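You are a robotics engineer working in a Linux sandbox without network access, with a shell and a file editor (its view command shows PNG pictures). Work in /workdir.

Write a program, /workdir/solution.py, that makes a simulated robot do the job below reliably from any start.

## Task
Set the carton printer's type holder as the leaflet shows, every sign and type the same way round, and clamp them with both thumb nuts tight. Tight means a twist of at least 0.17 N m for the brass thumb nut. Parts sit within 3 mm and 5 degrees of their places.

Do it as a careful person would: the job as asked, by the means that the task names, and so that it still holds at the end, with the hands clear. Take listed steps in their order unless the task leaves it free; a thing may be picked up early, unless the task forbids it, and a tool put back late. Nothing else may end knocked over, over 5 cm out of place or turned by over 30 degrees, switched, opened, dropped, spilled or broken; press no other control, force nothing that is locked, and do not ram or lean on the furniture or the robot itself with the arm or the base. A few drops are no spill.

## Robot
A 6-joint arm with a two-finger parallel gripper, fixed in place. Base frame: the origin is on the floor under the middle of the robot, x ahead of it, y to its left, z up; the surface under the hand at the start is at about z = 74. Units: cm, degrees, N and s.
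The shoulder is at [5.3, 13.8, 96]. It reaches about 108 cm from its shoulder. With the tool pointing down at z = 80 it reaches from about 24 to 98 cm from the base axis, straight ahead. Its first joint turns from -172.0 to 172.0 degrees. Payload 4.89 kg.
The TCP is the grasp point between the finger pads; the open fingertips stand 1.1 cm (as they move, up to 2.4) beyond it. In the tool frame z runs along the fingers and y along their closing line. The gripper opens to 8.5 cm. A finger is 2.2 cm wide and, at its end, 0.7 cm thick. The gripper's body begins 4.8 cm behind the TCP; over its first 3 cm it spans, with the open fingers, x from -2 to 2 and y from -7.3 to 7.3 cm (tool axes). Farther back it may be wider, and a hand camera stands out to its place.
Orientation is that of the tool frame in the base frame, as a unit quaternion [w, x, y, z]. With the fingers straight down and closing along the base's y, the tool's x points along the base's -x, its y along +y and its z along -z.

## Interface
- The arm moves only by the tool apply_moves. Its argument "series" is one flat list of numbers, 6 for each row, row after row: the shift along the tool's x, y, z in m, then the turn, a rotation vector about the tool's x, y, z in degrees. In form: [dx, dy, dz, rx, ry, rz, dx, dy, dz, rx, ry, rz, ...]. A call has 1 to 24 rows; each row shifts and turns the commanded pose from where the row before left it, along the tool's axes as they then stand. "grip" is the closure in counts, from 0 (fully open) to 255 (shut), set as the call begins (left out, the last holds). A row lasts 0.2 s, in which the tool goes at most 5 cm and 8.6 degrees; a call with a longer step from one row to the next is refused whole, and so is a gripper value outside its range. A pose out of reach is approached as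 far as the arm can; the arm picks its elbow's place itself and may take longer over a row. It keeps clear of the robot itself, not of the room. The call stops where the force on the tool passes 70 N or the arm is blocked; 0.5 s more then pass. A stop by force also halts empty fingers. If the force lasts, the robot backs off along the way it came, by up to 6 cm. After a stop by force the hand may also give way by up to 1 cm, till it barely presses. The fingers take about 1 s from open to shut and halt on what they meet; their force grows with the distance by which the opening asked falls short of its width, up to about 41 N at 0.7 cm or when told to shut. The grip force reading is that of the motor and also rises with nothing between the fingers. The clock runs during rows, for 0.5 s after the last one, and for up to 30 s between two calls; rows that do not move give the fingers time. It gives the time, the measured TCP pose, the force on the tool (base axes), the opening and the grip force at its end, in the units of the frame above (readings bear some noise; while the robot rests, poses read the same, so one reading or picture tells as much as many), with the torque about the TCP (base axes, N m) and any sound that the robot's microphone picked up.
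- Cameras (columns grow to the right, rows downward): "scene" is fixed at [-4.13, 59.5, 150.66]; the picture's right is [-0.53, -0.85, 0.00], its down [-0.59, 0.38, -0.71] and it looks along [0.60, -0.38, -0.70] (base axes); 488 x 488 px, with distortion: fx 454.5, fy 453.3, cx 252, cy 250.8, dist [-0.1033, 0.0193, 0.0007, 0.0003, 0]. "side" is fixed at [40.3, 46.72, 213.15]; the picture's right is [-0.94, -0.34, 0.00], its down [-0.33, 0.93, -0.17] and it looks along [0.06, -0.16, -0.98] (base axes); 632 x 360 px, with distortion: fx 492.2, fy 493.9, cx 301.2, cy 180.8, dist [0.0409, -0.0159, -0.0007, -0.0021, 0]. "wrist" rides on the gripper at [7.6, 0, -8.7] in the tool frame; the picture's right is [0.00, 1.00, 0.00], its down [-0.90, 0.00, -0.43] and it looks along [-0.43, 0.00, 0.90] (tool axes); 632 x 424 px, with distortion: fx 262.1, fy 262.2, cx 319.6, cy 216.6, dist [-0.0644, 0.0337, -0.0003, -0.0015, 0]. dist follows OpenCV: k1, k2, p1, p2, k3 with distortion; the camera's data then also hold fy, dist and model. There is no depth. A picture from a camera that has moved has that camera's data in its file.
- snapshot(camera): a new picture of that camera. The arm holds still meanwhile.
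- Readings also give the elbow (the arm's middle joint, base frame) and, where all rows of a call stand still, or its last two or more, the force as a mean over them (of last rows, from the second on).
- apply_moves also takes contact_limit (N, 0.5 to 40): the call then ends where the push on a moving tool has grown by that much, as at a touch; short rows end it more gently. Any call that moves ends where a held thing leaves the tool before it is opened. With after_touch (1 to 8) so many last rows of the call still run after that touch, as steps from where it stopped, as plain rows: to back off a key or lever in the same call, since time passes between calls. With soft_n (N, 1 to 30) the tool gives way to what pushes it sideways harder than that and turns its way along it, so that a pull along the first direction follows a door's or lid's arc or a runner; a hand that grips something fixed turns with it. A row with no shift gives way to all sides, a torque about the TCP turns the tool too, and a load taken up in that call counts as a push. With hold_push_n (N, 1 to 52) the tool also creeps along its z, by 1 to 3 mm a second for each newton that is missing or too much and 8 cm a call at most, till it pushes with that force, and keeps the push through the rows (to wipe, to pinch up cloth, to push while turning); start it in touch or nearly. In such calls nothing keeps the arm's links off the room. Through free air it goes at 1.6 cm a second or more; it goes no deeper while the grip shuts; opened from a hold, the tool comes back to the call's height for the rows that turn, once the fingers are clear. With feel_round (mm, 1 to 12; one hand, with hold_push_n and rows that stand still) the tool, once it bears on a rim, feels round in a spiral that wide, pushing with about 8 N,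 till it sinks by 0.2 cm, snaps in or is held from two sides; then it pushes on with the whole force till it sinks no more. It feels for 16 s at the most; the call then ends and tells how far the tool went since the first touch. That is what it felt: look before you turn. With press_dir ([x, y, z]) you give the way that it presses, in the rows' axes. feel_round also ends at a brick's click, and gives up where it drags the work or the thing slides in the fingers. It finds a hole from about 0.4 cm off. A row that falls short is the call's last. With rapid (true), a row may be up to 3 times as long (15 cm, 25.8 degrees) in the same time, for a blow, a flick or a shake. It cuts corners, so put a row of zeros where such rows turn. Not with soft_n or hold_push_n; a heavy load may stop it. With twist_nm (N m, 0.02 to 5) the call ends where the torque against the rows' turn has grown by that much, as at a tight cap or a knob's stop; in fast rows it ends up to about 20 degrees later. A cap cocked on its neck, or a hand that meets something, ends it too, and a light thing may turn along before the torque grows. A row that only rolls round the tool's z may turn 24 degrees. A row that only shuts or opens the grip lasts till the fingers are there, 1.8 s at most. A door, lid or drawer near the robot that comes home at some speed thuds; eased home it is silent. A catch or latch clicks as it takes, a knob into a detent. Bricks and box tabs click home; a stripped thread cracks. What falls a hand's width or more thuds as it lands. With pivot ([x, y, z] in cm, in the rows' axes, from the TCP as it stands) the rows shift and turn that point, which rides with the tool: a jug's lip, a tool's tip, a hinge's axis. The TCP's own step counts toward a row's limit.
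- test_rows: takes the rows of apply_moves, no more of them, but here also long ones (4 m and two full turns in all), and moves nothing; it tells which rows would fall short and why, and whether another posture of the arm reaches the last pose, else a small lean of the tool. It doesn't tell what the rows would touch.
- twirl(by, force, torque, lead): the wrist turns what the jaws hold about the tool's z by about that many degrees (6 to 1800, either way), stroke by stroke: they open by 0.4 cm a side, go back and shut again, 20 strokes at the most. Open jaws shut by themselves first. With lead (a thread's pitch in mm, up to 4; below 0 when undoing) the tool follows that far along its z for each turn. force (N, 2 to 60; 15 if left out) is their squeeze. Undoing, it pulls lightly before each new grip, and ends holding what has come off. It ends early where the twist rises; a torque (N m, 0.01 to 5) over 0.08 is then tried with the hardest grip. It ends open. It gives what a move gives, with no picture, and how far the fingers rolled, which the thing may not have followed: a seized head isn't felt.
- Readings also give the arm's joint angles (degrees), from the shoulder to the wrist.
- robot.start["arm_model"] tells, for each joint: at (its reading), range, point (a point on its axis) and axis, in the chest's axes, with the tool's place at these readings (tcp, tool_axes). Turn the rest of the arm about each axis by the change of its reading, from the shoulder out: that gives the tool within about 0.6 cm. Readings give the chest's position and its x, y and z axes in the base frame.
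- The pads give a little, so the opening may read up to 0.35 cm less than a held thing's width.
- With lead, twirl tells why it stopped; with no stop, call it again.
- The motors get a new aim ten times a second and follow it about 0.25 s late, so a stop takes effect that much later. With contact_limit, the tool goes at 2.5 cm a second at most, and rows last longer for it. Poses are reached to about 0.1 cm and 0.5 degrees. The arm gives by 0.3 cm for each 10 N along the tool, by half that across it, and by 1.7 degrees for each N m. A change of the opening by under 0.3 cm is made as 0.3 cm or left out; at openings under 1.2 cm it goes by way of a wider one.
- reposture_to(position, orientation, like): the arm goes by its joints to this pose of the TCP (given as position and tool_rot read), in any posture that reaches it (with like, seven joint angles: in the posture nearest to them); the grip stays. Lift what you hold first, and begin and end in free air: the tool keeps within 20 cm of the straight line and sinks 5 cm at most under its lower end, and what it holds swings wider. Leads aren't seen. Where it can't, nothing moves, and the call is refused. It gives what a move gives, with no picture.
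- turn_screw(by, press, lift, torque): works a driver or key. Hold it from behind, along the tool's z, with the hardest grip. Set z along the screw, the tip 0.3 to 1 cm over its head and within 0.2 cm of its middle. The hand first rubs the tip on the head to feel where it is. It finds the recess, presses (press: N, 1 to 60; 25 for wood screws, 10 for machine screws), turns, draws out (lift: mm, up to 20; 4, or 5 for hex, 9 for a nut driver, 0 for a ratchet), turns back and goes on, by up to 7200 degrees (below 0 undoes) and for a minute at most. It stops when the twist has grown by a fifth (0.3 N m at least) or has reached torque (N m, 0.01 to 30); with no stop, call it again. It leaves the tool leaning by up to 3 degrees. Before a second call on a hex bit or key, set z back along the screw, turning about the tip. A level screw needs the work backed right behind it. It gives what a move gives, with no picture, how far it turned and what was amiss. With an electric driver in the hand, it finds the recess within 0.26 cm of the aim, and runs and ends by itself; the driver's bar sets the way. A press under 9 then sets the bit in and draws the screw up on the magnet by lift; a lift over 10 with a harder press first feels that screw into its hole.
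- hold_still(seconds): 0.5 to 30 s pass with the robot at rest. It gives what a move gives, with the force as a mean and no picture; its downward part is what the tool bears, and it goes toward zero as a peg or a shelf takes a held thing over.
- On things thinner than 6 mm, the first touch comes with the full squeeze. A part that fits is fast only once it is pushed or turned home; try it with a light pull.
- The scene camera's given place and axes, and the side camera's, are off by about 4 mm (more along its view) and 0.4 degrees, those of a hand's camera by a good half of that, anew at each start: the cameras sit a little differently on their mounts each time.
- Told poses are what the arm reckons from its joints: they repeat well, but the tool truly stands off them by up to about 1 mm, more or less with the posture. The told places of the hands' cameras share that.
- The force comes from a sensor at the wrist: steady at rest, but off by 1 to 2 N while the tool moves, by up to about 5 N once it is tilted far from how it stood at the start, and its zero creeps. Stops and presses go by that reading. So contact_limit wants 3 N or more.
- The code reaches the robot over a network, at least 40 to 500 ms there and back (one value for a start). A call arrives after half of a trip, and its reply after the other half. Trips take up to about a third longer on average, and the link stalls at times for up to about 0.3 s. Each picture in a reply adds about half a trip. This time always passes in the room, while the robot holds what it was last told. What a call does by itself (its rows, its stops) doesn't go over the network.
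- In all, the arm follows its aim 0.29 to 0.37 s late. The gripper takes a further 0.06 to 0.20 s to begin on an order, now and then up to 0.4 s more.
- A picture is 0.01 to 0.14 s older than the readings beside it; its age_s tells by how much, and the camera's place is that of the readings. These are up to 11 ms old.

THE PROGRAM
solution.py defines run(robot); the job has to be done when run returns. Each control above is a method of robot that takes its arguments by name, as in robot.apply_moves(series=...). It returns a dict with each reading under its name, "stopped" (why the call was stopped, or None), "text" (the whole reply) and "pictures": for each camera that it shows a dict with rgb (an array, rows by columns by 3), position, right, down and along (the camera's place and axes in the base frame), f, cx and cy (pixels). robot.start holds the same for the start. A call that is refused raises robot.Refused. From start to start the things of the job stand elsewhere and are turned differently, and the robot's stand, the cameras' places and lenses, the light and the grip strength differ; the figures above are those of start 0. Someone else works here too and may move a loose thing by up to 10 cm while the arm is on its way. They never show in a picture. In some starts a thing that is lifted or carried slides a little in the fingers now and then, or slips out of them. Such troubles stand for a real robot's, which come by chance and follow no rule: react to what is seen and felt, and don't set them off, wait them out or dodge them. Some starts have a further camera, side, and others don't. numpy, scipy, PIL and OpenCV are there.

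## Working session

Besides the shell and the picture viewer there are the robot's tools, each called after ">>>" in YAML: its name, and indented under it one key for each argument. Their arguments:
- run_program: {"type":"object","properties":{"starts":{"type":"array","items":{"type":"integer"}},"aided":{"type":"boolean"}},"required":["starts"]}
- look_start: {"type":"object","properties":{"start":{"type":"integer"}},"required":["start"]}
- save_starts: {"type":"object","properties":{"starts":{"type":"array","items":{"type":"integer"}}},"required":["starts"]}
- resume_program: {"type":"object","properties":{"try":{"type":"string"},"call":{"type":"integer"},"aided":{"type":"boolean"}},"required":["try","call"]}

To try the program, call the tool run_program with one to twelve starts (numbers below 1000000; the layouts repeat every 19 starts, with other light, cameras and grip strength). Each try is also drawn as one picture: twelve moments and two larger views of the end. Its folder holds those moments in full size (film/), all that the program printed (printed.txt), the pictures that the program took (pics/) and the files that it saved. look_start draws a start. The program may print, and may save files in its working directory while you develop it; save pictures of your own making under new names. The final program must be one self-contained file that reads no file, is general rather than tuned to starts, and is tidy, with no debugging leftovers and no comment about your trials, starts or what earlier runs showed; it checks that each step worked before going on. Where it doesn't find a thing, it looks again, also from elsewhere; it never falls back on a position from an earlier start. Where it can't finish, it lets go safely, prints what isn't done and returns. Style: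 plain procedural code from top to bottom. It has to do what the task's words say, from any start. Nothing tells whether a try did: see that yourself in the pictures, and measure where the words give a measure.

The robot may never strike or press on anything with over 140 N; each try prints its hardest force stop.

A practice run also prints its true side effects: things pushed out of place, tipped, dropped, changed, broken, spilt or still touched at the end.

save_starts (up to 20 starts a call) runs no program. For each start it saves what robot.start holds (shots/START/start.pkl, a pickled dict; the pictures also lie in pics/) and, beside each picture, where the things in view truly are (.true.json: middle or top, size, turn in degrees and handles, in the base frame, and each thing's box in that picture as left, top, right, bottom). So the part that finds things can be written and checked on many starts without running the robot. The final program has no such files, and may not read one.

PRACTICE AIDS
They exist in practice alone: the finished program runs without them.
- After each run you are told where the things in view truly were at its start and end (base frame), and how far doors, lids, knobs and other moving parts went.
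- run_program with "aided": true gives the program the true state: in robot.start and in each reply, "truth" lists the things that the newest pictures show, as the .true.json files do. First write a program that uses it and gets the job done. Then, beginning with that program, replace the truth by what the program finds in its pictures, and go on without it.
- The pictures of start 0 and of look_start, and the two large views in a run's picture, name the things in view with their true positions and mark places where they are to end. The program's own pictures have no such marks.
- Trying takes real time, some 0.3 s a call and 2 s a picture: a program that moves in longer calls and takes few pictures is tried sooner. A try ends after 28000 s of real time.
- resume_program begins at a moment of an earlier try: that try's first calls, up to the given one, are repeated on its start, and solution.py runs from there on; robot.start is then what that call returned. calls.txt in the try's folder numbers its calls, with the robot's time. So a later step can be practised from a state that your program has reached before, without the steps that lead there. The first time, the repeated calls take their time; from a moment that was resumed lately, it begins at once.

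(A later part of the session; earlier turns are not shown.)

>>> run_program:
  starts: [25,10,14,15,16,17]
  aided: true

```text
start 25: the program ran to its end; ended at 2336 s after 787 calls; force stops 0; side effects: none; picture: runs/021_start25/film.png
truly, at the start (base frame, cm): type holder middle [57.6, 36.4, 76.0], turned -45.0 degrees; arrows block middle [36.7, 44.0, 75.5], turned 52.0 degrees; glass block middle [45.4, 51.0, 75.5], turned 29.0 degrees; umbrella block middle [36.7, 64.6, 75.5], turned -176.0 degrees; letter ar type middle [80.8, 13.1, 75.5], turned 120.0 degrees; figure four type middle [76.8, 3.8, 75.5], turned 83.0 degrees; figure seven type middle [71.4, 21.6, 75.5], turned 8.0 degrees; letter ef type middle [19.8, 54.4, 75.5], turned -167.0 degrees; figure two type middle [55.5, 16.5, 75.5], turned -63.0 degrees; clamp bar middle [32.1, 36.9, 74.9], turned -43.0 degrees; brass thumb nut middle [33.2, 54.8, 74.7], turned -155.0 degrees; brass thumb nut middle [48.1, 27.7, 74.7], turned -145.0 degrees; leaflet middle [66.1, 54.9, 87.3], turned -48.0 degrees; letter tee type middle [59.4, 9.9, 75.5], turned -45.0 degrees
truly, at the end (base frame, cm): type holder middle [57.5, 36.4, 76.0], turned -45.0 degrees; arrows block middle [63.6, 34.9, 76.6], turned -45.0 degrees; glass block middle [59.8, 38.6, 76.6], turned -45.0 degrees; umbrella block middle [56.0, 42.4, 76.6], turned -45.0 degrees; letter ar type middle [59.4, 29.3, 76.6], turned -45.0 degrees; figure four type middle [57.3, 31.6, 76.6], turned -45.0 degrees; figure seven type middle [55.0, 33.8, 76.6], turned -46.0 degrees; letter ef type middle [52.7, 36.0, 76.6], turned -45.0 degrees; figure two type middle [50.5, 38.3, 76.6], turned -45.0 degrees;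 clamp bar middle [57.2, 36.1, 76.9], turned 135.0 degrees; brass thumb nut middle [65.5, 27.9, 78.0], turned -29.0 degrees; brass thumb nut middle [49.1, 44.3, 78.0], turned 143.0 degrees; leaflet middle [66.1, 54.9, 87.3], turned -48.0 degrees; letter tee type middle [59.4, 9.9, 75.5], turned -45.0 degrees
49.5, 76.2], 14.0, 12)] awry
#120 INJECT umbrella at [-7.11  3.25]
#139 DEV umbrella [52.07 47.82 76.6 ] y-75 tilt 0 true [([52.1, 47.8, 76.6], -75.0, 0)] awry
#234 INJECT R at [14.81 -2.43]
#255 INJECT 4 at [ 4.26 -3.8 ]
#265 DEV 4 [58.37 31.19 76.98] y-54 tilt 103 true [([58.4, 31.2, 77.0], 138.0, 102)] awry
#283 DEV 4 [70.73 10.48 75.41] y-64 tilt 90 true [([70.8, 10.5, 75.4], 134.0, 90)] awry
#358 DEV slid F 3.47 -> 3.62 [([52.7, 36.0, 80.6], -45.0, 0)]
#383 INJECT bar at [ 1.95 -0.34]
#393 DEV bar [56.02 37.37 77.45] y139 tilt 69 true [([55.8, 37.6, 77.2], -41.0, 79)] awry
#437 one nut is not where it was
#447 DEV one nut [48.04 27.72 74.7 ] y157 tilt 0 true [([48.1, 27.7, 74.7], -145.0, 0)] awry
#465 DEV one nut [49.12 27.89 74.7 ] y59 tilt 0 true [([49.1, 27.9, 74.7], 103.0, 0)] awry
#484 DEV one nut [48.94 27.83 74.7 ] y-116 tilt 0 true [([49.0, 27.8, 74.7], -91.0, 0)] awry
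#503 DEV one nut [46.89 25.76 74.7 ] y66 tilt 0 true [([46.9, 25.8, 74.7], 140.0, 0)] awry
#522 DEV one nut [46.96 25.67 74.7 ] y-115 tilt 0 true [([47.0, 25.6, 74.7], 29.0, 0)] awry
#527 one nut slipped out of the fingers
#537 DEV one nut [45.92 25.84 74.7 ] y-26 tilt 0 true [([46.0, 25.8, 74.7], 33.0, 0)] awry
#565 INJECT one nut at [-10.89  -1.44]
#575 DEV one nut [48.77 41.19 76.35] y98 tilt 52 true [([48.8, 41.2, 76.2], -171.0, 43)] awry
#580 the fingers did not close on one nut as they should
#591 DEV one nut [49.02 40.83 76.32] y-34 tilt 48 true [([49.0, 40.8, 76.3], -149.0, 46)] awry
#628 one nut withstands 0.30 N m
#638 INJECT other nut at [11.76 -0.39]
#648 DEV other nut [62.97 29.61 77.42] y166 tilt 180 true [([63.1, 29.6, 77.9], 96.0, 155)] awry
#653 the fingers did not close on other nut as they should
#664 DEV other nut [63.17 30.31 77.42] y132 tilt 180 true [([63.2, 30.3, 77.4], 61.0, 180)] awry
#669 the fingers did not close on other nut as they should
#680 DEV other nut [63.06 30.42 77.42] y35 tilt 180 true [([63.1, 30.4, 77.4], 59.0, 180)] awry
#683 the fingers met something on their way down to other nut
#694 DEV other nut [63.04 30.4  77.56] y-85 tilt 180 true [([63.1, 30.4, 77.4], 59.0, 180)] awry
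#712 DEV other nut [68.7  20.91 75.25] y25 tilt 92 true [([68.7, 20.9, 75.3], 44.0, 90)] awry
#731 DEV other nut [69.82 19.61 74.7 ] y48 tilt 0 true [([69.8, 19.6, 74.7], 33.0, 0)] awry
#749 DEV other nut [70.2 19.4 74.7] y-42 tilt 0 true [([70.2, 19.4, 74.7], 20.0, 0)] awry
#785 other nut withstands 0.30 N m
#787 The holder is set and clamped.
#787 real time 3929

start 10: the program ran to its end; ended at 1869 s after 682 calls; force stops 0; side effects: none; picture: runs/021_start10/film.png
truly, at the start (base frame, cm): type holder middle [53.5, 30.6, 76.0], turned -42.0 degrees; arrows block middle [45.0, 49.0, 75.5], turned 48.0 degrees; glass block middle [26.5, 44.7, 75.5], turned -172.0 degrees; umbrella block middle [28.9, 21.0, 75.5], turned -54.0 degrees; letter ar type middle [71.8, 5.7, 75.5], turned 149.0 degrees; figure four type middle [82.3, -3.6, 75.5], turned -159.0 degrees; figure seven type middle [62.8, 4.8, 75.5], turned 26.0 degrees; letter ef type middle [31.2, 35.9, 75.5], turned 112.0 degrees; figure two type middle [87.6, 16.9, 75.5], turned -121.0 degrees; clamp bar middle [46.7, 14.4, 74.9], turned 112.0 degrees; brass thumb nut middle [38.9, 6.2, 74.7], turned -83.0 degrees; brass thumb nut middle [65.0, 10.5, 74.7], turned -113.0 degrees; letter tee type middle [55.9, -0.7, 75.5], turned -45.0 degrees
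truly, at the end (base frame, cm): type holder middle [53.5, 30.6, 76.0], turned -43.0 degrees; arrows block middle [59.6, 29.3, 76.6], turned -42.0 degrees; glass block middle [55.6, 33.0, 76.6], turned -43.0 degrees; umbrella block middle [51.6, 36.6, 76.6], turned -43.0 degrees; letter ar type middle [55.7, 23.6, 76.6], turned -42.0 degrees; figure four type middle [53.4, 25.8, 76.6], turned -42.0 degrees; figure seven type middle [51.0, 27.9, 76.6], turned -42.0 degrees; letter ef type middle [48.8, 30.1, 76.6], turned -43.0 degrees; figure two type middle [46.4, 32.3, 76.6], turned -42.0 degrees; clamp bar middle [53.2, 30.3, 76.9], turned 137.0 degrees; brass thumb nut middle [61.7, 22.4, 78.0], turned 78.0 degrees; brass thumb nut middle [44.6, 38.1, 78.0], turned 50.0 degrees; leaflet middle [71.9, 44.4, 87.3], turned -41.0 degrees; letter tee type middle [55.9, -0.7, 75.5], turned -45.0 degrees
#26 INJECT glass at [-1.71  2.5 ]
#45 DEV glass [48.81 35.81 77.  ] y-74 tilt 0 true [([48.8, 35.8, 77.1], -73.0, 0)] awry
#96 INJECT umbrella at [-5.31  3.25]
#115 DEV umbrella [45.88 32.64 77.  ] y-47 tilt 0 true [([45.9, 32.6, 77.1], -46.0, 0)] awry
#162 arrows lay awkwardly and is taken afresh from a free place
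#188 INJECT arrows at [5.4  3.19]
#207 DEV arrows [50.49 28.08 77.  ] y-42 tilt 0 true [([50.5, 28.1, 77.1], -42.0, 0)] awry
#257 INJECT R at [ 6.32 -3.54]
#267 DEV R [53.24 26.62 76.96] y-45 tilt 151 true [([53.2, 26.6, 76.9], 137.0, 147)] awry
#286 DEV R [34.23 19.84 75.42] y-38 tilt 91 true [([34.3, 19.8, 75.4], -41.0, 90)] awry
#317 DEV slid R 3.56 -> 3.73 [([55.7, 23.5, 80.7], -43.0, 0)]
#340 DEV slid F 3.42 -> 3.71 [([48.8, 30.1, 80.6], -43.0, 1)]
#386 INJECT 2 at [-6.43 -3.56]
#396 DEV 2 [49.04 30.99 79.64] y-32 tilt 0 true [([49.1, 31.0, 79.6], -32.0, 0)] awry
#476 INJECT bar at [ 1.92 -0.35]
#530 INJECT one nut at [-7.98 -1.1 ]
#549 DEV one nut [53.5  26.22 78.8 ] y-123 tilt 0 true [([53.6, 26.2, 78.8], -121.0, 0)] awry
#568 DEV one nut [45.43 17.67 74.7 ] y-128 tilt 0 true [([45.5, 17.6, 74.7], 39.0, 0)] awry
#587 DEV one nut [45.32 17.59 74.7 ] y149 tilt 0 true [([45.3, 17.6, 74.7], -136.0, 0)] awry
#622 one nut withstands 0.30 N m
#632 INJECT other nut at [  9.45 -11.09]
#642 DEV other nut [49.98 14.12 74.7 ] y-127 tilt 0 true [([50.0, 14.1, 74.7], 176.0, 0)] awry
#680 other nut withstands 0.30 N m
#682 The holder is set and clamped.
#682 real time 3210

start 14: the program ran to its end; ended at 1563 s after 597 calls; force stops 0; side effects: none; picture: runs/021_start14/film.png
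truly, at the start (base frame, cm): type holder middle [63.5, 31.7, 76.0], turned -51.0 degrees; arrows block middle [28.8, 34.9, 75.5], turned 26.0 degrees; glass block middle [39.7, 48.4, 75.5], turned -4.0 degrees; umbrella block middle [44.7, 60.3, 75.5], turned 132.0 degrees; letter ar type middle [92.5, 17.6, 75.5], turned -99.0 degrees; figure four type middle [82.6, 22.4, 75.5], turned -59.0 degrees; figure seven type middle [43.3, 19.9, 75.5], turned 165.0 degrees; letter ef type middle [34.6, 28.9, 75.5], turned -42.0 degrees; figure two type middle [55.2, 6.4, 75.5], turned -36.0 degrees; clamp bar middle [52.6, 24.2, 74.9], turned -37.0 degrees; brass thumb nut middle [53.7, 49.7, 74.7], turned 131.0 degrees; brass thumb nut middle [41.3, 39.5, 74.7], turned 105.0 degrees; leaflet middle [77.2, 54.5, 87.3], turned -34.0 degrees
truly, at the end (base frame, cm): type holder middle [63.5, 31.7, 76.0], turned -51.0 degrees; arrows block middle [69.4, 29.6, 76.6], turned -52.0 degrees; glass block middle [66.0, 33.8, 76.6], turned -51.0 degrees; umbrella block middle [62.6, 37.9, 76.6], turned -51.0 degrees; letter ar type middle [64.7, 24.5, 76.6], turned -51.0 degrees; figure four type middle [62.7, 26.9, 76.6], turned -51.0 degrees; figure seven type middle [60.7, 29.4, 76.6], turned -51.0 degrees; letter ef type middle [58.7, 31.9, 76.6], turned -51.0 degrees; figure two type middle [56.7, 34.4, 76.6], turned -51.0 degrees; clamp bar middle [63.2, 31.5, 76.9], turned -51.0 degrees; brass thumb nut middle [55.9, 40.5, 78.0], turned 134.0 degrees; brass thumb nut middle [70.5, 22.4, 78.0], turned -66.0 degrees; leaflet middle [77.2, 54.5, 87.3], turned -34.0 degrees; letter tee type middle [62.9, 6.4, 75.5], turned -45.0 degrees
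#26 INJECT glass at [-3.6   1.73]
#45 DEV glass [51.05 42.36 76.17] y-97 tilt 11 true [([51.0, 42.4, 76.1], -96.0, 11)] awry
#96 INJECT umbrella at [-5.36  3.25]
#106 DEV umbrella [61.78 38.54 77.05] y-41 tilt 9 true [([61.8, 38.5, 77.1], -42.0, 7)] awry
#178 INJECT 4 at [ 5.84 -1.45]
#197 DEV 4 [74.76 23.83 76.6 ] y-62 tilt 0 true [([74.8, 23.9, 76.6], -61.0, 0)] awry
#248 INJECT 2 at [-6.48 -3.6 ]
#267 DEV 2 [50.27 33.43 75.5 ] y156 tilt 176 true [([50.2, 33.4, 75.5], 157.0, 180)] awry
#286 DEV 2 [43.11 47.69 76.08] y39 tilt 104 true [([43.1, 47.7, 76.0], 38.0, 103)] awry
#411 INJECT bar at [-2.14 -3.71]
#452 INJECT one nut at [-11.66  -0.41]
#471 DEV one nut [57.16 54.03 74.7 ] y-99 tilt 180 true [([57.2, 54.1, 74.7], 149.0, 180)] awry
#489 DEV one nut [50.86 46.19 75.27] y-149 tilt 97 true [([50.8, 46.2, 75.3], -142.0, 90)] awry
#526 one nut withstands 0.30 N m
#536 INJECT other nut at [ 8.82 -1.45]
#555 DEV other nut [63.87 26.3  78.87] y176 tilt 0 true [([63.9, 26.3, 78.6], -27.0, 0)] awry
#595 other nut withstands 0.30 N m
#597 The holder is set and clamped.
#597 real time 2597

start 15: the program ran to its end; ended at 1660 s after 586 calls; force stops 0; side effects: none; picture: runs/021_start15/film.png
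truly, at the start (base frame, cm): type holder middle [67.8, 36.4, 76.0], turned -43.0 degrees; arrows block middle [39.6, 42.0, 75.5], turned -66.0 degrees; glass block middle [56.7, 55.6, 75.5], turned -131.0 degrees; umbrella block middle [51.8, 75.4, 75.5], turned -10.0 degrees; letter ar type middle [92.3, 30.3, 75.5], turned -32.0 degrees; figure four type middle [59.9, 15.2, 75.5], turned 158.0 degrees; figure seven type middle [65.6, 19.7, 75.5], turned -1.0 degrees; letter ef type middle [42.7, 52.8, 75.5], turned 135.0 degrees; figure two type middle [85.6, 2.5, 75.5], turned -122.0 degrees; clamp bar middle [48.2, 27.2, 74.9], turned 107.0 degrees; brass thumb nut middle [45.4, 45.6, 74.7], turned -55.0 degrees; brass thumb nut middle [33.9, 34.7, 74.7], turned -13.0 degrees
truly, at the end (base frame, cm): type holder middle [67.8, 36.4, 76.0], turned -43.0 degrees; arrows block middle [73.9, 35.1, 76.6], turned -44.0 degrees; glass block middle [70.0, 38.7, 76.6], turned -43.0 degrees; umbrella block middle [66.1, 42.6, 76.6], turned -43.0 degrees; letter ar type middle [70.0, 29.3, 76.6], turned -43.0 degrees; figure four type middle [67.6, 31.7, 76.6], turned -44.0 degrees; figure seven type middle [65.4, 33.9, 76.6], turned -43.0 degrees; letter ef type middle [63.0, 36.0, 76.6], turned -43.0 degrees; figure two type middle [60.7, 38.2, 76.6], turned -44.0 degrees; clamp bar middle [57.7, 30.6, 74.9], turned 129.0 degrees; brass thumb nut middle [45.4, 45.6, 74.7], turned -55.0 degrees; brass thumb nut middle [33.9, 34.7, 74.7], turned -13.0 degrees; letter tee type middle [66.5, 9.9, 75.5], turned -45.0 degrees; leaflet middle [81.5, 57.9, 87.3], turned -55.0 degrees
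 [66.74 26.38 76.44] y-44 tilt 32 true [([66.8, 26.4, 76.4], -44.0, 32)] awry
#315 R lay awkwardly and is taken afresh from a free place
#366 INJECT bar at [ 1.86 -0.51]
#385 DEV bar [57.89 30.66 74.87] y-52 tilt 132 true [([57.7, 30.6, 74.9], 129.0, 132)] awry
#388 the fingers met something on their way down to bar
#399 DEV bar [57.9  30.65 74.87] y-51 tilt 132 true [([57.7, 30.6, 74.9], 129.0, 132)] awry
#402 the fingers met something on their way down to bar
#413 DEV bar [57.84 30.71 74.87] y-52 tilt 132 true [([57.7, 30.6, 74.9], 129.0, 132)] awry
#416 the fingers met something on their way down to bar
#427 DEV bar [57.92 30.74 74.87] y128 tilt 132 true [([57.7, 30.6, 74.9], 129.0, 132)] awry
#430 the fingers met something on their way down to bar
#441 DEV bar [57.81 30.69 74.87] y-52 tilt 132 true [([57.7, 30.6, 74.9], 129.0, 132)] awry
#444 the fingers met something on their way down to bar
#455 DEV bar [57.86 30.67 74.87] y-51 tilt 132 true [([57.7, 30.6, 74.9], 129.0, 132)] awry
#458 the fingers met something on their way down to bar
#469 DEV bar [57.78 30.78 74.87] y-52 tilt 132 true [([57.7, 30.6, 74.9], 129.0, 132)] awry
#472 the fingers met something on their way down to bar
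#483 DEV bar [57.82 30.74 74.87] y-51 tilt 132 true [([57.7, 30.6, 74.9], 129.0, 132)] awry
#486 the fingers met something on their way down to bar
#497 DEV bar [57.79 30.76 74.87] y-51 tilt 132 true [([57.7, 30.6, 74.9], 129.0, 132)] awry
#500 the fingers met something on their way down to bar
#511 DEV bar [57.76 30.77 74.87] y-51 tilt 132 true [([57.7, 30.6, 74.9], 129.0, 132)] awry
#514 the fingers met something on their way down to bar
#525 DEV bar [57.85 30.7  74.87] y-51 tilt 132 true [([57.7, 30.6, 74.9], 129.0, 132)] awry
#528 the fingers met something on their way down to bar
#539 DEV bar [57.89 30.65 74.87] y-51 tilt 132 true [([57.7, 30.6, 74.9], 129.0, 132)] awry
#542 the fingers met something on their way down to bar
#553 DEV bar [57.75 30.84 74.87] y-52 tilt 132 true [([57.7, 30.6, 74.9], 129.0, 132)] awry
#556 the fingers met something on their way down to bar
#567 DEV bar [57.85 30.82 74.87] y128 tilt 132 true [([57.7, 30.6, 74.9], 129.0, 132)] awry
#570 the fingers met something on their way down to bar
#581 DEV bar [57.84 30.69 74.87] y-51 tilt 132 true [([57.7, 30.6, 74.9], 129.0, 132)] awry
#584 the fingers met something on their way down to bar
#584 Stopping: 16 attempts in a row got no further
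#586 Not done: bar, one nut, other nut
#586 real time 2595

start 16: the program ran to its end; ended at 1418 s after 531 calls; force stops 0; side effects: none; picture: runs/021_start16/film.png
truly, at the start (base frame, cm): type holder middle [53.0, 24.1, 76.0], turned -49.0 degrees; arrows block middle [24.3, 25.1, 75.5], turned -39.0 degrees; glass block middle [32.5, 30.4, 75.5], turned -12.0 degrees; umbrella block middle [37.9, 54.6, 75.5], turned -162.0 degrees; letter ar type middle [66.0, 5.7, 75.5], turned -120.0 degrees; figure four type middle [72.8, 9.8, 75.5], turned -120.0 degrees; figure seven type middle [77.3, 0.7, 75.5], turned -16.0 degrees; letter ef type middle [31.6, 18.5, 75.5], turned 37.0 degrees; figure two type middle [42.0, 5.3, 75.5], turned 167.0 degrees; clamp bar middle [49.0, 9.1, 74.9], turned -39.0 degrees; brass thumb nut middle [35.7, 37.3, 74.7], turned -134.0 degrees; brass thumb nut middle [67.6, 29.7, 74.7], turned -156.0 degrees; letter tee type middle [59.4, -4.2, 75.5], turned -45.0 degrees
truly, at the end (base frame, cm): type holder middle [53.0, 24.1, 76.0], turned -49.0 degrees; arrows block middle [59.0, 22.3, 76.6], turned -49.0 degrees; glass block middle [55.4, 26.2, 76.6], turned -49.0 degrees; umbrella block middle [51.9, 30.3, 76.6], turned -49.0 degrees; letter ar type middle [54.6, 17.0, 76.6], turned -49.0 degrees; figure four type middle [52.5, 19.3, 76.6], turned -49.0 degrees; figure seven type middle [50.4, 21.8, 76.6], turned -49.0 degrees; letter ef type middle [48.2, 24.2, 76.6], turned -48.0 degrees; figure two type middle [46.2, 26.6, 76.6], turned -48.0 degrees; clamp bar middle [52.7, 23.9, 76.9], turned -48.0 degrees; brass thumb nut middle [45.1, 32.6, 78.0], turned -33.0 degrees; brass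 thumb nut middle [60.4, 15.2, 78.0], turned -133.0 degrees; leaflet middle [77.6, 40.9, 87.3], turned -41.0 degrees; letter tee type middle [59.4, -4.2, 75.5], turned -45.0 degrees
#42 arrows is not where it was
#101 umbrella has not gone home in its pocket
#111 DEV umbrella [52.05 30.15 76.97] y-47 tilt 0 true [([52.1, 30.2, 76.9], -49.0, 6)] awry
#161 INJECT 2 at [-1.52 -9.83]
#171 DEV 2 [46.83 18.26 75.41] y136 tilt 90 true [([46.8, 18.2, 75.4], 33.0, 90)] awry
#175 the fingers met something on their way down to 2
#186 DEV 2 [46.83 18.22 75.44] y51 tilt 91 true [([46.8, 18.2, 75.4], 33.0, 90)] awry
#205 DEV 2 [39.25 44.21 75.46] y-64 tilt 92 true [([39.3, 44.3, 75.4], -48.0, 90)] awry
#348 INJECT bar at [ 0.15 -3.61]
#390 INJECT other nut at [-19.1   -3.34]
#400 DEV other nut [36.7  36.87 74.7 ] y-103 tilt 0 true [([36.7, 36.8, 74.7], -121.0, 0)] awry
#418 DEV other nut [36.82 37.86 74.7 ] y176 tilt 0 true [([36.9, 37.9, 74.7], -166.0, 0)] awry
#437 DEV other nut [36.73 37.91 74.7 ] y-99 tilt 0 true [([36.8, 37.9, 74.7], 69.0, 0)] awry
#456 DEV other nut [36.89 37.86 74.7 ] y172 tilt 0 true [([36.9, 37.9, 74.7], -81.0, 0)] awry
#492 other nut withstands 0.30 N m
#502 INJECT one nut at [ 7.28 10.2 ]
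#529 one nut withstands 0.30 N m
#531 The holder is set and clamped.
#531 real time 2044

start 17: the program ran to its end; ended at 2378 s after 831 calls; force stops 0; side effects: none; picture: runs/021_start17/film.png
truly, at the start (base frame, cm): type holder middle [67.8, 22.3, 76.0], turned -55.0 degrees; arrows block middle [43.8, 58.3, 75.5], turned 88.0 degrees; glass block middle [46.6, 35.5, 75.5], turned 91.0 degrees; umbrella block middle [51.6, 52.2, 75.5], turned -143.0 degrees; letter ar type middle [66.3, -12.8, 75.5], turned -145.0 degrees; figure four type middle [93.8, 8.3, 75.5], turned -96.0 degrees; figure seven type middle [82.8, -13.5, 75.5], turned 178.0 degrees; letter ef type middle [39.0, 29.2, 75.5], turned 105.0 degrees; figure two type middle [79.5, -3.0, 75.5], turned 71.0 degrees; clamp bar middle [54.5, 9.3, 74.9], turned -48.0 degrees; brass thumb nut middle [43.2, 44.5, 74.7], turned -68.0 degrees; brass thumb nut middle [46.0, 9.1, 74.7], turned 116.0 degrees; letter tee type middle [66.5, -4.2, 75.5], turned -45.0 degrees
truly, at the end (base frame, cm): type holder middle [67.8, 22.3, 76.0], turned -55.0 degrees; arrows block middle [73.6, 19.7, 76.6], turned -55.0 degrees; glass block middle [70.4, 24.2, 76.6], turned -54.0 degrees; umbrella block middle [67.3, 28.5, 76.6], turned -55.0 degrees; letter ar type middle [68.5, 15.0, 76.6], turned -55.0 degrees; figure four type middle [66.7, 17.6, 76.6], turned -54.0 degrees; figure seven type middle [64.8, 20.2, 76.6], turned -55.0 degrees; letter ef type middle [63.1, 22.8, 76.6], turned -54.0 degrees; figure two type middle [61.2, 25.4, 76.6], turned -55.0 degrees; clamp bar middle [67.6, 22.1, 76.9], turned -55.0 degrees; brass thumb nut middle [74.2, 12.6, 78.0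], turned 17.0 degrees; brass thumb nut middle [60.8, 31.5, 78.0], turned -42.0 degrees; leaflet middle [81.4, 41.2, 87.3], turned -46.0 degrees; letter tee type middle [66.5, -4.2, 75.5], turned -45.0 degrees
id 7 3.52 -> 3.83 [([64.9, 20.2, 80.6], -55.0, 1)]
#404 INJECT bar at [-2.09 -0.46]
#423 DEV bar [60.4  16.43 74.87] y-67 tilt 132 true [([60.3, 16.1, 74.9], -67.0, 132)] awry
#426 the fingers met something on their way down to bar
#437 DEV bar [60.45 16.35 74.87] y-67 tilt 132 true [([60.3, 16.1, 74.9], -67.0, 132)] awry
#440 the fingers met something on their way down to bar
#451 DEV bar [60.49 16.35 74.87] y112 tilt 132 true [([60.3, 16.1, 74.9], -67.0, 132)] awry
#454 the fingers met something on their way down to bar
#465 DEV bar [60.51 16.29 74.87] y112 tilt 132 true [([60.3, 16.1, 74.9], -67.0, 132)] awry
#468 the fingers met something on their way down to bar
#479 DEV bar [60.5  16.22 74.87] y112 tilt 132 true [([60.3, 16.1, 74.9], -67.0, 132)] awry
#482 the fingers met something on their way down to bar
#493 DEV bar [60.47 16.26 74.87] y-67 tilt 132 true [([60.3, 16.1, 74.9], -67.0, 132)] awry
#496 the fingers met something on their way down to bar
#507 DEV bar [60.36 16.52 74.87] y-68 tilt 132 true [([60.3, 16.1, 74.9], -67.0, 132)] awry
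#510 the fingers met something on their way down to bar
#521 DEV bar [60.38 16.52 74.87] y-67 tilt 132 true [([60.3, 16.1, 74.9], -67.0, 132)] awry
#524 the fingers met something on their way down to bar
#535 DEV bar [60.52 16.29 75.02] y112 tilt 132 true [([60.3, 16.1, 74.9], -67.0, 132)] awry
#586 INJECT one nut at [-10.38  -3.93]
#605 DEV one nut [50.11 19.56 74.7 ] y54 tilt 180 true [([50.0, 19.6, 74.7], 112.0, 180)] awry
#624 DEV one nut [50.76 17.41 75.24] y123 tilt 91 true [([50.8, 17.4, 75.3], -54.0, 90)] awry
#644 DEV one nut [50.32 15.81 74.7 ] y-47 tilt 0 true [([50.3, 15.8, 74.7], -34.0, 0)] awry
#649 one nut slipped out of the fingers
#676 one nut withstands 0.30 N m
#686 INJECT other nut at [ 7.68 -0.96]
#705 DEV other nut [68.17 19.73 78.64] y-131 tilt 0 true [([68.1, 19.7, 78.5], 142.0, 12)] awry
#710 other nut slipped out of the fingers
#720 DEV other nut [67.97 19.95 78.64] y-116 tilt 0 true [([67.9, 20.0, 78.5], 140.0, 12)] awry
#725 the fingers did not close on other nut as they should
#736 DEV other nut [68.02 20.45 78.57] y-146 tilt 0 true [([68.0, 20.5, 78.5], 144.0, 18)] awry
#763 other nut slipped out of the fingers
#773 DEV other nut [57.29 10.76 74.7 ] y-143 tilt 0 true [([57.3, 10.8, 74.7], 34.0, 0)] awry
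#791 DEV other nut [57.41 11.03 74.7 ] y45 tilt 0 true [([57.4, 11.1, 74.7], 22.0, 0)] awry
#829 other nut withstands 0.30 N m
#831 The holder is set and clamped.
#831 real time 3983
```

```bash
cd /workdir; ls; wc -l src/*.py; cat build.sh; cat src/a_head.py src/b_shapes.py
```

```text
a0.png
a1.png
a2.png
an1.py
an2.py
at.sh
base.py
base2.py
build.sh
cal_cam.pkl
cal_tool.pkl
dev.py
ds.py
ed.py
fit1.py
fit2.py
fit3.py
geo.py
k_diff.pkl
k_norm.pkl
lib.py
loc0.pkl
loc1.pkl
m8.py
m_scene_0.png
m_scene_1.png
m_scene_2.png
m_wrist_0.png
m_wrist_1.png
m_wrist_2.png
mont.py
o0.txt
o1.txt
pics
r15.sh
rp.py
runs
shots
show.sh
solution.py
src
src_v1
start0
t1.py
t10.py
t11.py
t12.py
t13.py
t14.py
t15.py
t16.py
t17.py
t18.py
t2.py
t20.py
t3.py
t4.py
t5.py
t6.py
t7.py
t8.py
t8b.py
t9.py
ts.py
tv.py
  120 src/a_head.py
  175 src/b_shapes.py
  110 src/c_vision.py
  126 src/d_spot.py
  228 src/d_tumble.py
  138 src/e_arm.py
  219 src/f_look.py
  208 src/g_handle.py
  233 src/h_job.py
   52 src/x_dropstat.py
   19 src/x_inject.py
    6 src/x_notwirl.py
   32 src/x_nut.py
    1 src/x_par.py
   67 src/z_dev.py
 1734 total
#!/bin/bash
# build.sh [final | extra dev files]
cd /workdir
cat src/[a-h]_*.py > lib.py
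cp lib.py solution.py
if [ "$1" != final ]; then cat src/z_dev.py "$@" >> solution.py; fi
python -c "import solution" 
"""Sets the carton printer's type holder: three blocks, five types, the clamp bar and two thumb nuts.

Units are cm, degrees and N. A pose is a 4 x 4 matrix whose origin lies in the middle of the thing's
underside; the y axis of the holder and of a piece points to the top of the sign.
"""
from contextlib import suppress
from functools import lru_cache
from itertools import product
from types import SimpleNamespace

import cv2
import numpy as np
from scipy.ndimage import gaussian_filter1d, map_coordinates
from scipy.optimize import least_squares
from scipy.spatial.transform import Rotation

TABLE = 74.0

# The pockets in the holder's frame, as the leaflet fills them. The T is a spare and stays where it is.
BLOCKS = {"umbrella": (-5.4, 3.2), "glass": (0.0, 3.2), "arrows": (5.4, 3.2)}
TYPES = {"2": (-6.4, -3.6), "F": (-3.2, -3.6), "7": (0.0, -3.6), "4": (3.2, -3.6), "R": (6.4, -3.6)}
POCKETS = {**BLOCKS, **TYPES}
PIECES = [*POCKETS, "T"]
NUTS = ["one nut", "other nut"]
PARTS = [*POCKETS, "bar", *NUTS]
PLATE = (13.5, 6.8)  # half the sides of the holder
STUDS = [(-11.6, -0.4), (11.6, -0.4)]

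# Places in the holder's frame over which the table is looked at.
NEAR_PLACES = [(22, 4), (22, -18), (-22, -18), (-22, 4)]
FAR_PLACES = [(-45, 15), (-45, -15), (0, -28), (0, 3), (45, -15), (45, 15)]

# Heights over the holder's underside.
POCKET_FLOOR, FRAME_TOP, BAR_SEAT, STUD_TOP = 1.1, 1.5, 1.9, 3.9
# Heights over a part's own underside.
PIECE_TOP, BAR_FLAT, BAR_TOP, NUT_TOP = 3.0, 0.8, 1.9, 1.4
NUT_RADIUS = 1.23

HEADROOM = 1.2        # what hand and load keep over all that they pass
HOVER = TABLE + 10.0  # height of the TCP for a close look
TIGHT = 0.17          # N m that a nut has to withstand
TWIST = 0.32          # N m up to which the nuts are turned, if the grip allows
TILT_RANGE, ROLL_RANGE = (-30, 45), (-45, 45)  # how far the hand can lean close to the table
TRIES = 16            # attempts in a row that may get no further part done

# The wrist camera's axes (right, down, along) and place in the tool frame, as drawn.
CAMERA_AXES = np.array([[0.0, -0.9034, -0.4288], [1.0, 0.0, 0.0], [0.0, -0.4288, 0.9034]])
CAMERA_PLACE = np.array([7.6, 0.0, -8.7])

# Colour mixes that are high inside an outline and low outside it.
BLUE, WARM, ORANGE, DARK, PALE, BRASS = range(6)
MIXES = np.array([[-1, 0, 1], [1, 0, -1], [1.5, -1.5, 0], [-1, 0, 0], [1.6, 0, -1], [0.7, 0.3, -1.1]])

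# Materials, and how they look beside the table's cloth: the logarithms of red over green, of green over blue
# and of the brightness, followed by how far each of these may be off.
CLOTH, PLASTIC, STEEL, WOOD, RUBBER, INK, YELLOW, OTHER = range(8)
TONES = np.array([
    [0.00, 0.00, -0.10, 0.08, 0.08, 2.00],
    [-0.17, -0.15, 0.00, 0.20, 0.13, 2.00],
    [0.13, 0.16, 0.30, 0.10, 0.11, 2.00],
    [0.35, 0.53, -0.20, 0.13, 0.24, 2.00],
    [0.58, 0.49, 0.35, 0.16, 0.16, 1.30],
    [0.22, 0.20, -0.70, 0.25, 0.20, 0.65],
    [0.30, 0.95, 0.00, 0.26, 0.50, 2.50],
])


class Setback(Exception):
    """An attempt has failed; the step can be tried again."""


class Unfinished(Exception):
    """A step cannot be done."""


# ---------------------------------------------------------------- poses

def pose(position, yaw=0.0):
    frame = np.eye(4)
    frame[:3, :3] = Rotation.from_euler("z", yaw, degrees=True).as_matrix()
    frame[:3, 3] = position
    return frame


def nudge(change):
    """The pose of a shift and a rotation vector, six numbers in all."""
    frame = pose(change[:3])
    frame[:3, :3] = Rotation.from_rotvec(change[3:6], degrees=True).as_matrix()
    return frame


def apply(frame, points):
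    return np.asarray(points, float) @ frame[:3, :3].T + frame[:3, 3]


def local(frame, points):
    return (np.asarray(points, float) - frame[:3, 3]) @ frame[:3, :3]


def yaw_of(frame):
    return np.degrees(np.arctan2(frame[1, 0], frame[0, 0]))


def lean_of(frame):
    return np.degrees(np.arccos(np.clip(abs(frame[2, 2]), 0, 1)))


def at_height(frame, height):
    return pose((0, 0, height - frame[2, 3])) @ frame


def wrap(angle, period=360.0):
    return (angle + period / 2) % period - period / 2


def apart(first, second):
    """Distance of two poses, seen from above."""
    return np.hypot(*(first[:2, 3] - second[:2, 3]))


# ---------------------------------------------------------------- shapes

def arc(x, y, wide, high, start, end, count=14):
    angles = np.radians(np.linspace(start, end, count))
    return list(zip(x + wide * np.cos(angles), y + high * np.sin(angles)))


def oblong(x, y, half_x, half_y):
    return [(x - half_x, y - half_y), (x + half_x, y - half_y), (x + half_x, y + half_y), (x - half_x, y + half_y)]


def strokes(*lines, width=0.33):
    """Polygons that draw lines with flat ends and round joints."""
    polygons = []
    for line in lines:
        line = np.array(line, float)
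        for a, b in zip(line, line[1:]):
            side = np.array([a[1] - b[1], b[0] - a[0]]) * width / 2 / np.linalg.norm(b - a)
            polygons.append([a + side, b + side, b - side, a - side])
        polygons += [arc(*joint, width / 2, width / 2, 0, 360) for joint in line[1:-1]]
    return polygons


def arrow(x):
    return [oblong(x, -0.25, 0.21, 0.77), [(x - 0.66, 0.5), (x + 0.66, 0.5), (x, 1.7)]]


# The signs as they stand on the pieces, mirrored for printing.
SIGNS = {
    "umbrella": [arc(0, 0.3, 1.78, 1.37, 0, 180)] + strokes([(0, 0.4)] + arc(0.35, -1.2, 0.35, 0.35, 180, 360)),
    "glass": [[(-0.97, 1.67)] + arc(0, 0.85, 0.97, 1.0, 180, 360) + [(0.97, 1.67)], oblong(0, -1.55, 0.8, 0.16)]
    + strokes([(0, 0), (0, -1.5)]),
    "arrows": arrow(-0.9) + arrow(0.9) + [oblong(0, -1.5, 1.7, 0.2)],
    "2": strokes(arc(0, 0.5, 0.62, 0.62, 0, 220) + [(0.63, -1.08), (-0.8, -1.08)]),
    "F": strokes([(-0.85, 1.07), (0.6, 1.07), (0.6, -1.25)], [(-0.45, 0.08), (0.6, 0.08)]),
    "7": strokes([(0.77, 1.07), (-0.7, 1.07), (0.27, -1.13)]),
    "4": strokes([(-0.3, 1.27), (-0.3, -1.25)], [(-0.25, 1.1), (0.7, -0.38), (-0.85, -0.38)]),
    "R": strokes([(0.57, -1.25), (0.57, 1.08)] + arc(-0.1, 0.54, 0.53, 0.54, 90, 270) + [(0.57, 0.0)],
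                 [(-0.1, 0.0), (-0.67, -1.17)]),
    "T": strokes([(-0.85, 1.08), (0.85, 1.08)], [(0, 1.08), (0, -1.25)]),
}


def half_body(name):
    """Half the sides of a piece's body; its foot stands out by 0.4 along y."""
    return (2.4, 2.2) if name in BLOCKS else (1.4, 1.8)


def top_of(name):
    return NUT_TOP if name in NUTS else BAR_TOP if name == "bar" else PIECE_TOP


def middle_of(name, frame):
    return apply(frame, (0, 0, top_of(name) / 2))


def paint(layers, radius, scale, yaw=0.0):
    """A square picture of (polygon, value) layers; x runs along the columns and y along the rows."""
    half = int(radius * scale)
    canvas = np.zeros((4 * (2 * half + 1),) * 2, np.float32)
    turn = pose((0, 0, 0), yaw)[:2, :2]
    for polygon, value in layers:
        corners = (np.array(polygon) @ turn.T * scale + half + 0.5) * 4 - 0.5
        cv2.fillPoly(canvas, [np.round(corners * 16).astype(np.int32)], value, shift=4)
    return cv2.resize(canvas, (2 * half + 1,) * 2, interpolation=cv2.INTER_AREA)


def rim(polygon, near, far, mix, spacing, hollow=False, margin=0.2):
    """Edge points round an upright prism, as rows of x, y, normal, height where that side faces the
    camera, height where it faces away (nan: not to be seen) and colour mix."""
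    rows = []
    corners = np.array(polygon, float)
    for a, b in zip(corners, np.roll(corners, -1, axis=0)):
        length = np.linalg.norm(b - a)
        if length > 2 * margin:
            along = (b - a) / length
            normal = np.array([along[1], -along[0]]) * (-1 if hollow else 1)
            count = max(1, round((length - 2 * margin) / spacing))
            for step in margin + (np.arange(count) + 0.5) / count * (length - 2 * margin):
                rows.append([*(a + along * step), *normal, near, far, mix])
    return np.array(rows)


@lru_cache(None)
def piece_edges(name):
    scale = 50
    ink = paint([(polygon, 1.0) for polygon in SIGNS[name]], 2.2, scale)
    slope_y, slope_x = np.gradient(cv2.GaussianBlur(ink, None, 2.5))
    slope = np.hypot(slope_x, slope_y)
    rows = []
    for contour in cv2.findContours((ink > 0.5).astype(np.uint8), cv2.RETR_LIST, cv2.CHAIN_APPROX_NONE)[0]:
        for u, v in contour[::8, 0]:
            if slope[v, u] > 0.9 * slope.max():
                normal = -np.array([slope_x[v, u], slope_y[v, u]]) / slope[v, u]
                rows.append([*(np.array([u, v]) - len(ink) // 2 + 0.3 * normal) / scale, *normal, 2.83, PIECE_TOP, DARK])
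    x, y = half_body(name)
    return np.vstack([rows, rim(oblong(0, 0, x - 0.09, y - 0.09), 2.78, 2.79, ORANGE, 0.2),
                      rim(oblong(0, 0, x, y + 0.4), 0.05, np.nan, WARM, 0.2)])


def pocket_pose(name):
    return pose((*POCKETS[name], POCKET_FLOOR))


def pocket_outlines():
    return [oblong(*POCKETS[name], half_body(name)[0] + 0.08, half_body(name)[1] + 0.48) for name in POCKETS]


@lru_cache(None)
def holder_edges():
    return np.vstack([rim(oblong(0, 0, 8.4, 6.4), FRAME_TOP, FRAME_TOP, BLUE, 0.35)]
                     + [rim(pocket, FRAME_TOP, FRAME_TOP, BLUE, 0.4, True, 0.5) for pocket in pocket_outlines()])


def ring(x, radius, near, far, mix, count):
    return np.array([[x + radius * c, radius * s, c, s, near, far, mix] for c, s in arc(0, 0, 1, 1, 0, 360, count + 1)[1:]])


@lru_cache(None)
def bar_edges():
    return np.vstack([rim(oblong(0, 0, 12.8, 1.3), BAR_FLAT, BAR_FLAT, PALE, 0.5, margin=0.4)]
                     + [ring(x, 0.35, BAR_FLAT, BAR_FLAT, DARK, 20) for x, _ in STUDS])


@lru_cache(None)
def nut_edges():
    return ring(0, NUT_RADIUS, 0.4, NUT_TOP, BRASS, 48)


def boxes_of(name, frame):
    """The room that a thing takes, as boxes of pose, low corner and high corner."""
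    if name == "leaflet":
        return [(frame @ nudge((0, 0, 0, -26, 0, 0)), (-23.5, -0.5, -10), (23.5, 15, 31))]
    if name == "holder":
        blocks = [(0, 0, *PLATE, POCKET_FLOOR), (0, 0, 8.4, 6.4, FRAME_TOP)]
        blocks += [(*stud, half, half, top) for stud in STUDS for half, top in ((0.7, BAR_SEAT), (0.3, STUD_TOP))]
    elif name == "bar":
        blocks = [(0, 0, 12.8, 1.3, BAR_FLAT), (0, 0, 7.0, 0.3, BAR_TOP)]
    elif name in NUTS:
        blocks = [(0, 0, 1.15, 1.15, NUT_TOP)]
    else:
        x, y = half_body(name)
        blocks = [(0, 0, x, y, PIECE_TOP), (0, 0, x, y + 0.4, 0.8)]
    return [(frame, (x - half_x, y - half_y, 0), (x + half_x, y + half_y, top)) for x, y, half_x, half_y, top in blocks]


def fingertips(gap):
    """How far the fingertips stand beyond the TCP."""
    return np.interp(gap, [2.2, 3.6, 4.8, 5.5, 6.5, 7.5, 8.5], [2.38, 2.28, 2.09, 1.98, 1.73, 1.42, 1.05])


def hand_boxes(tool, gap):
    """Pads, their backs, knuckles, palm, wrist and, last of all, the camera."""
    tip, half = fingertips(gap), gap / 2
    side = [(1.1, half, half + 0.7, tip - 3.8, tip), (0.8, half, half + 1.35, tip - 4.3, tip - 0.6),
            (1.9, half, min(half + 4.5, 7.3), -8.0, tip - 4.2)]
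    boxes = [(tool, (-x, min(sign * a, sign * b), back), (x, max(sign * a, sign * b), front))
             for x, a, b, back, front in side for sign in (-1, 1)]
    body = [((-3.8, -4, -16), (3.8, 4, -5.6)), ((-8, -8, -31), (8, 8, -17)), ((4, -3.5, -13), (10.5, 3.5, -7))]
    return boxes + [(tool, low, high) for low, high in body]


def filling(boxes):
    """Points spread through the boxes."""
    unit = np.mgrid[0:1:6j, 0:1:4j, 0:1:3j].reshape(3, -1).T
    return np.vstack([apply(frame, low + unit * np.subtract(high, low)) for frame, low, high in boxes])


def clearance(points, boxes):
    """The least distance from the points to the boxes, below zero inside one."""
    gaps = [(np.abs(local(frame, points) - np.add(low, high) / 2) - np.subtract(high, low) / 2).max(1).min()
            for frame, low, high in boxes]
    return min(gaps, default=99.0)
```

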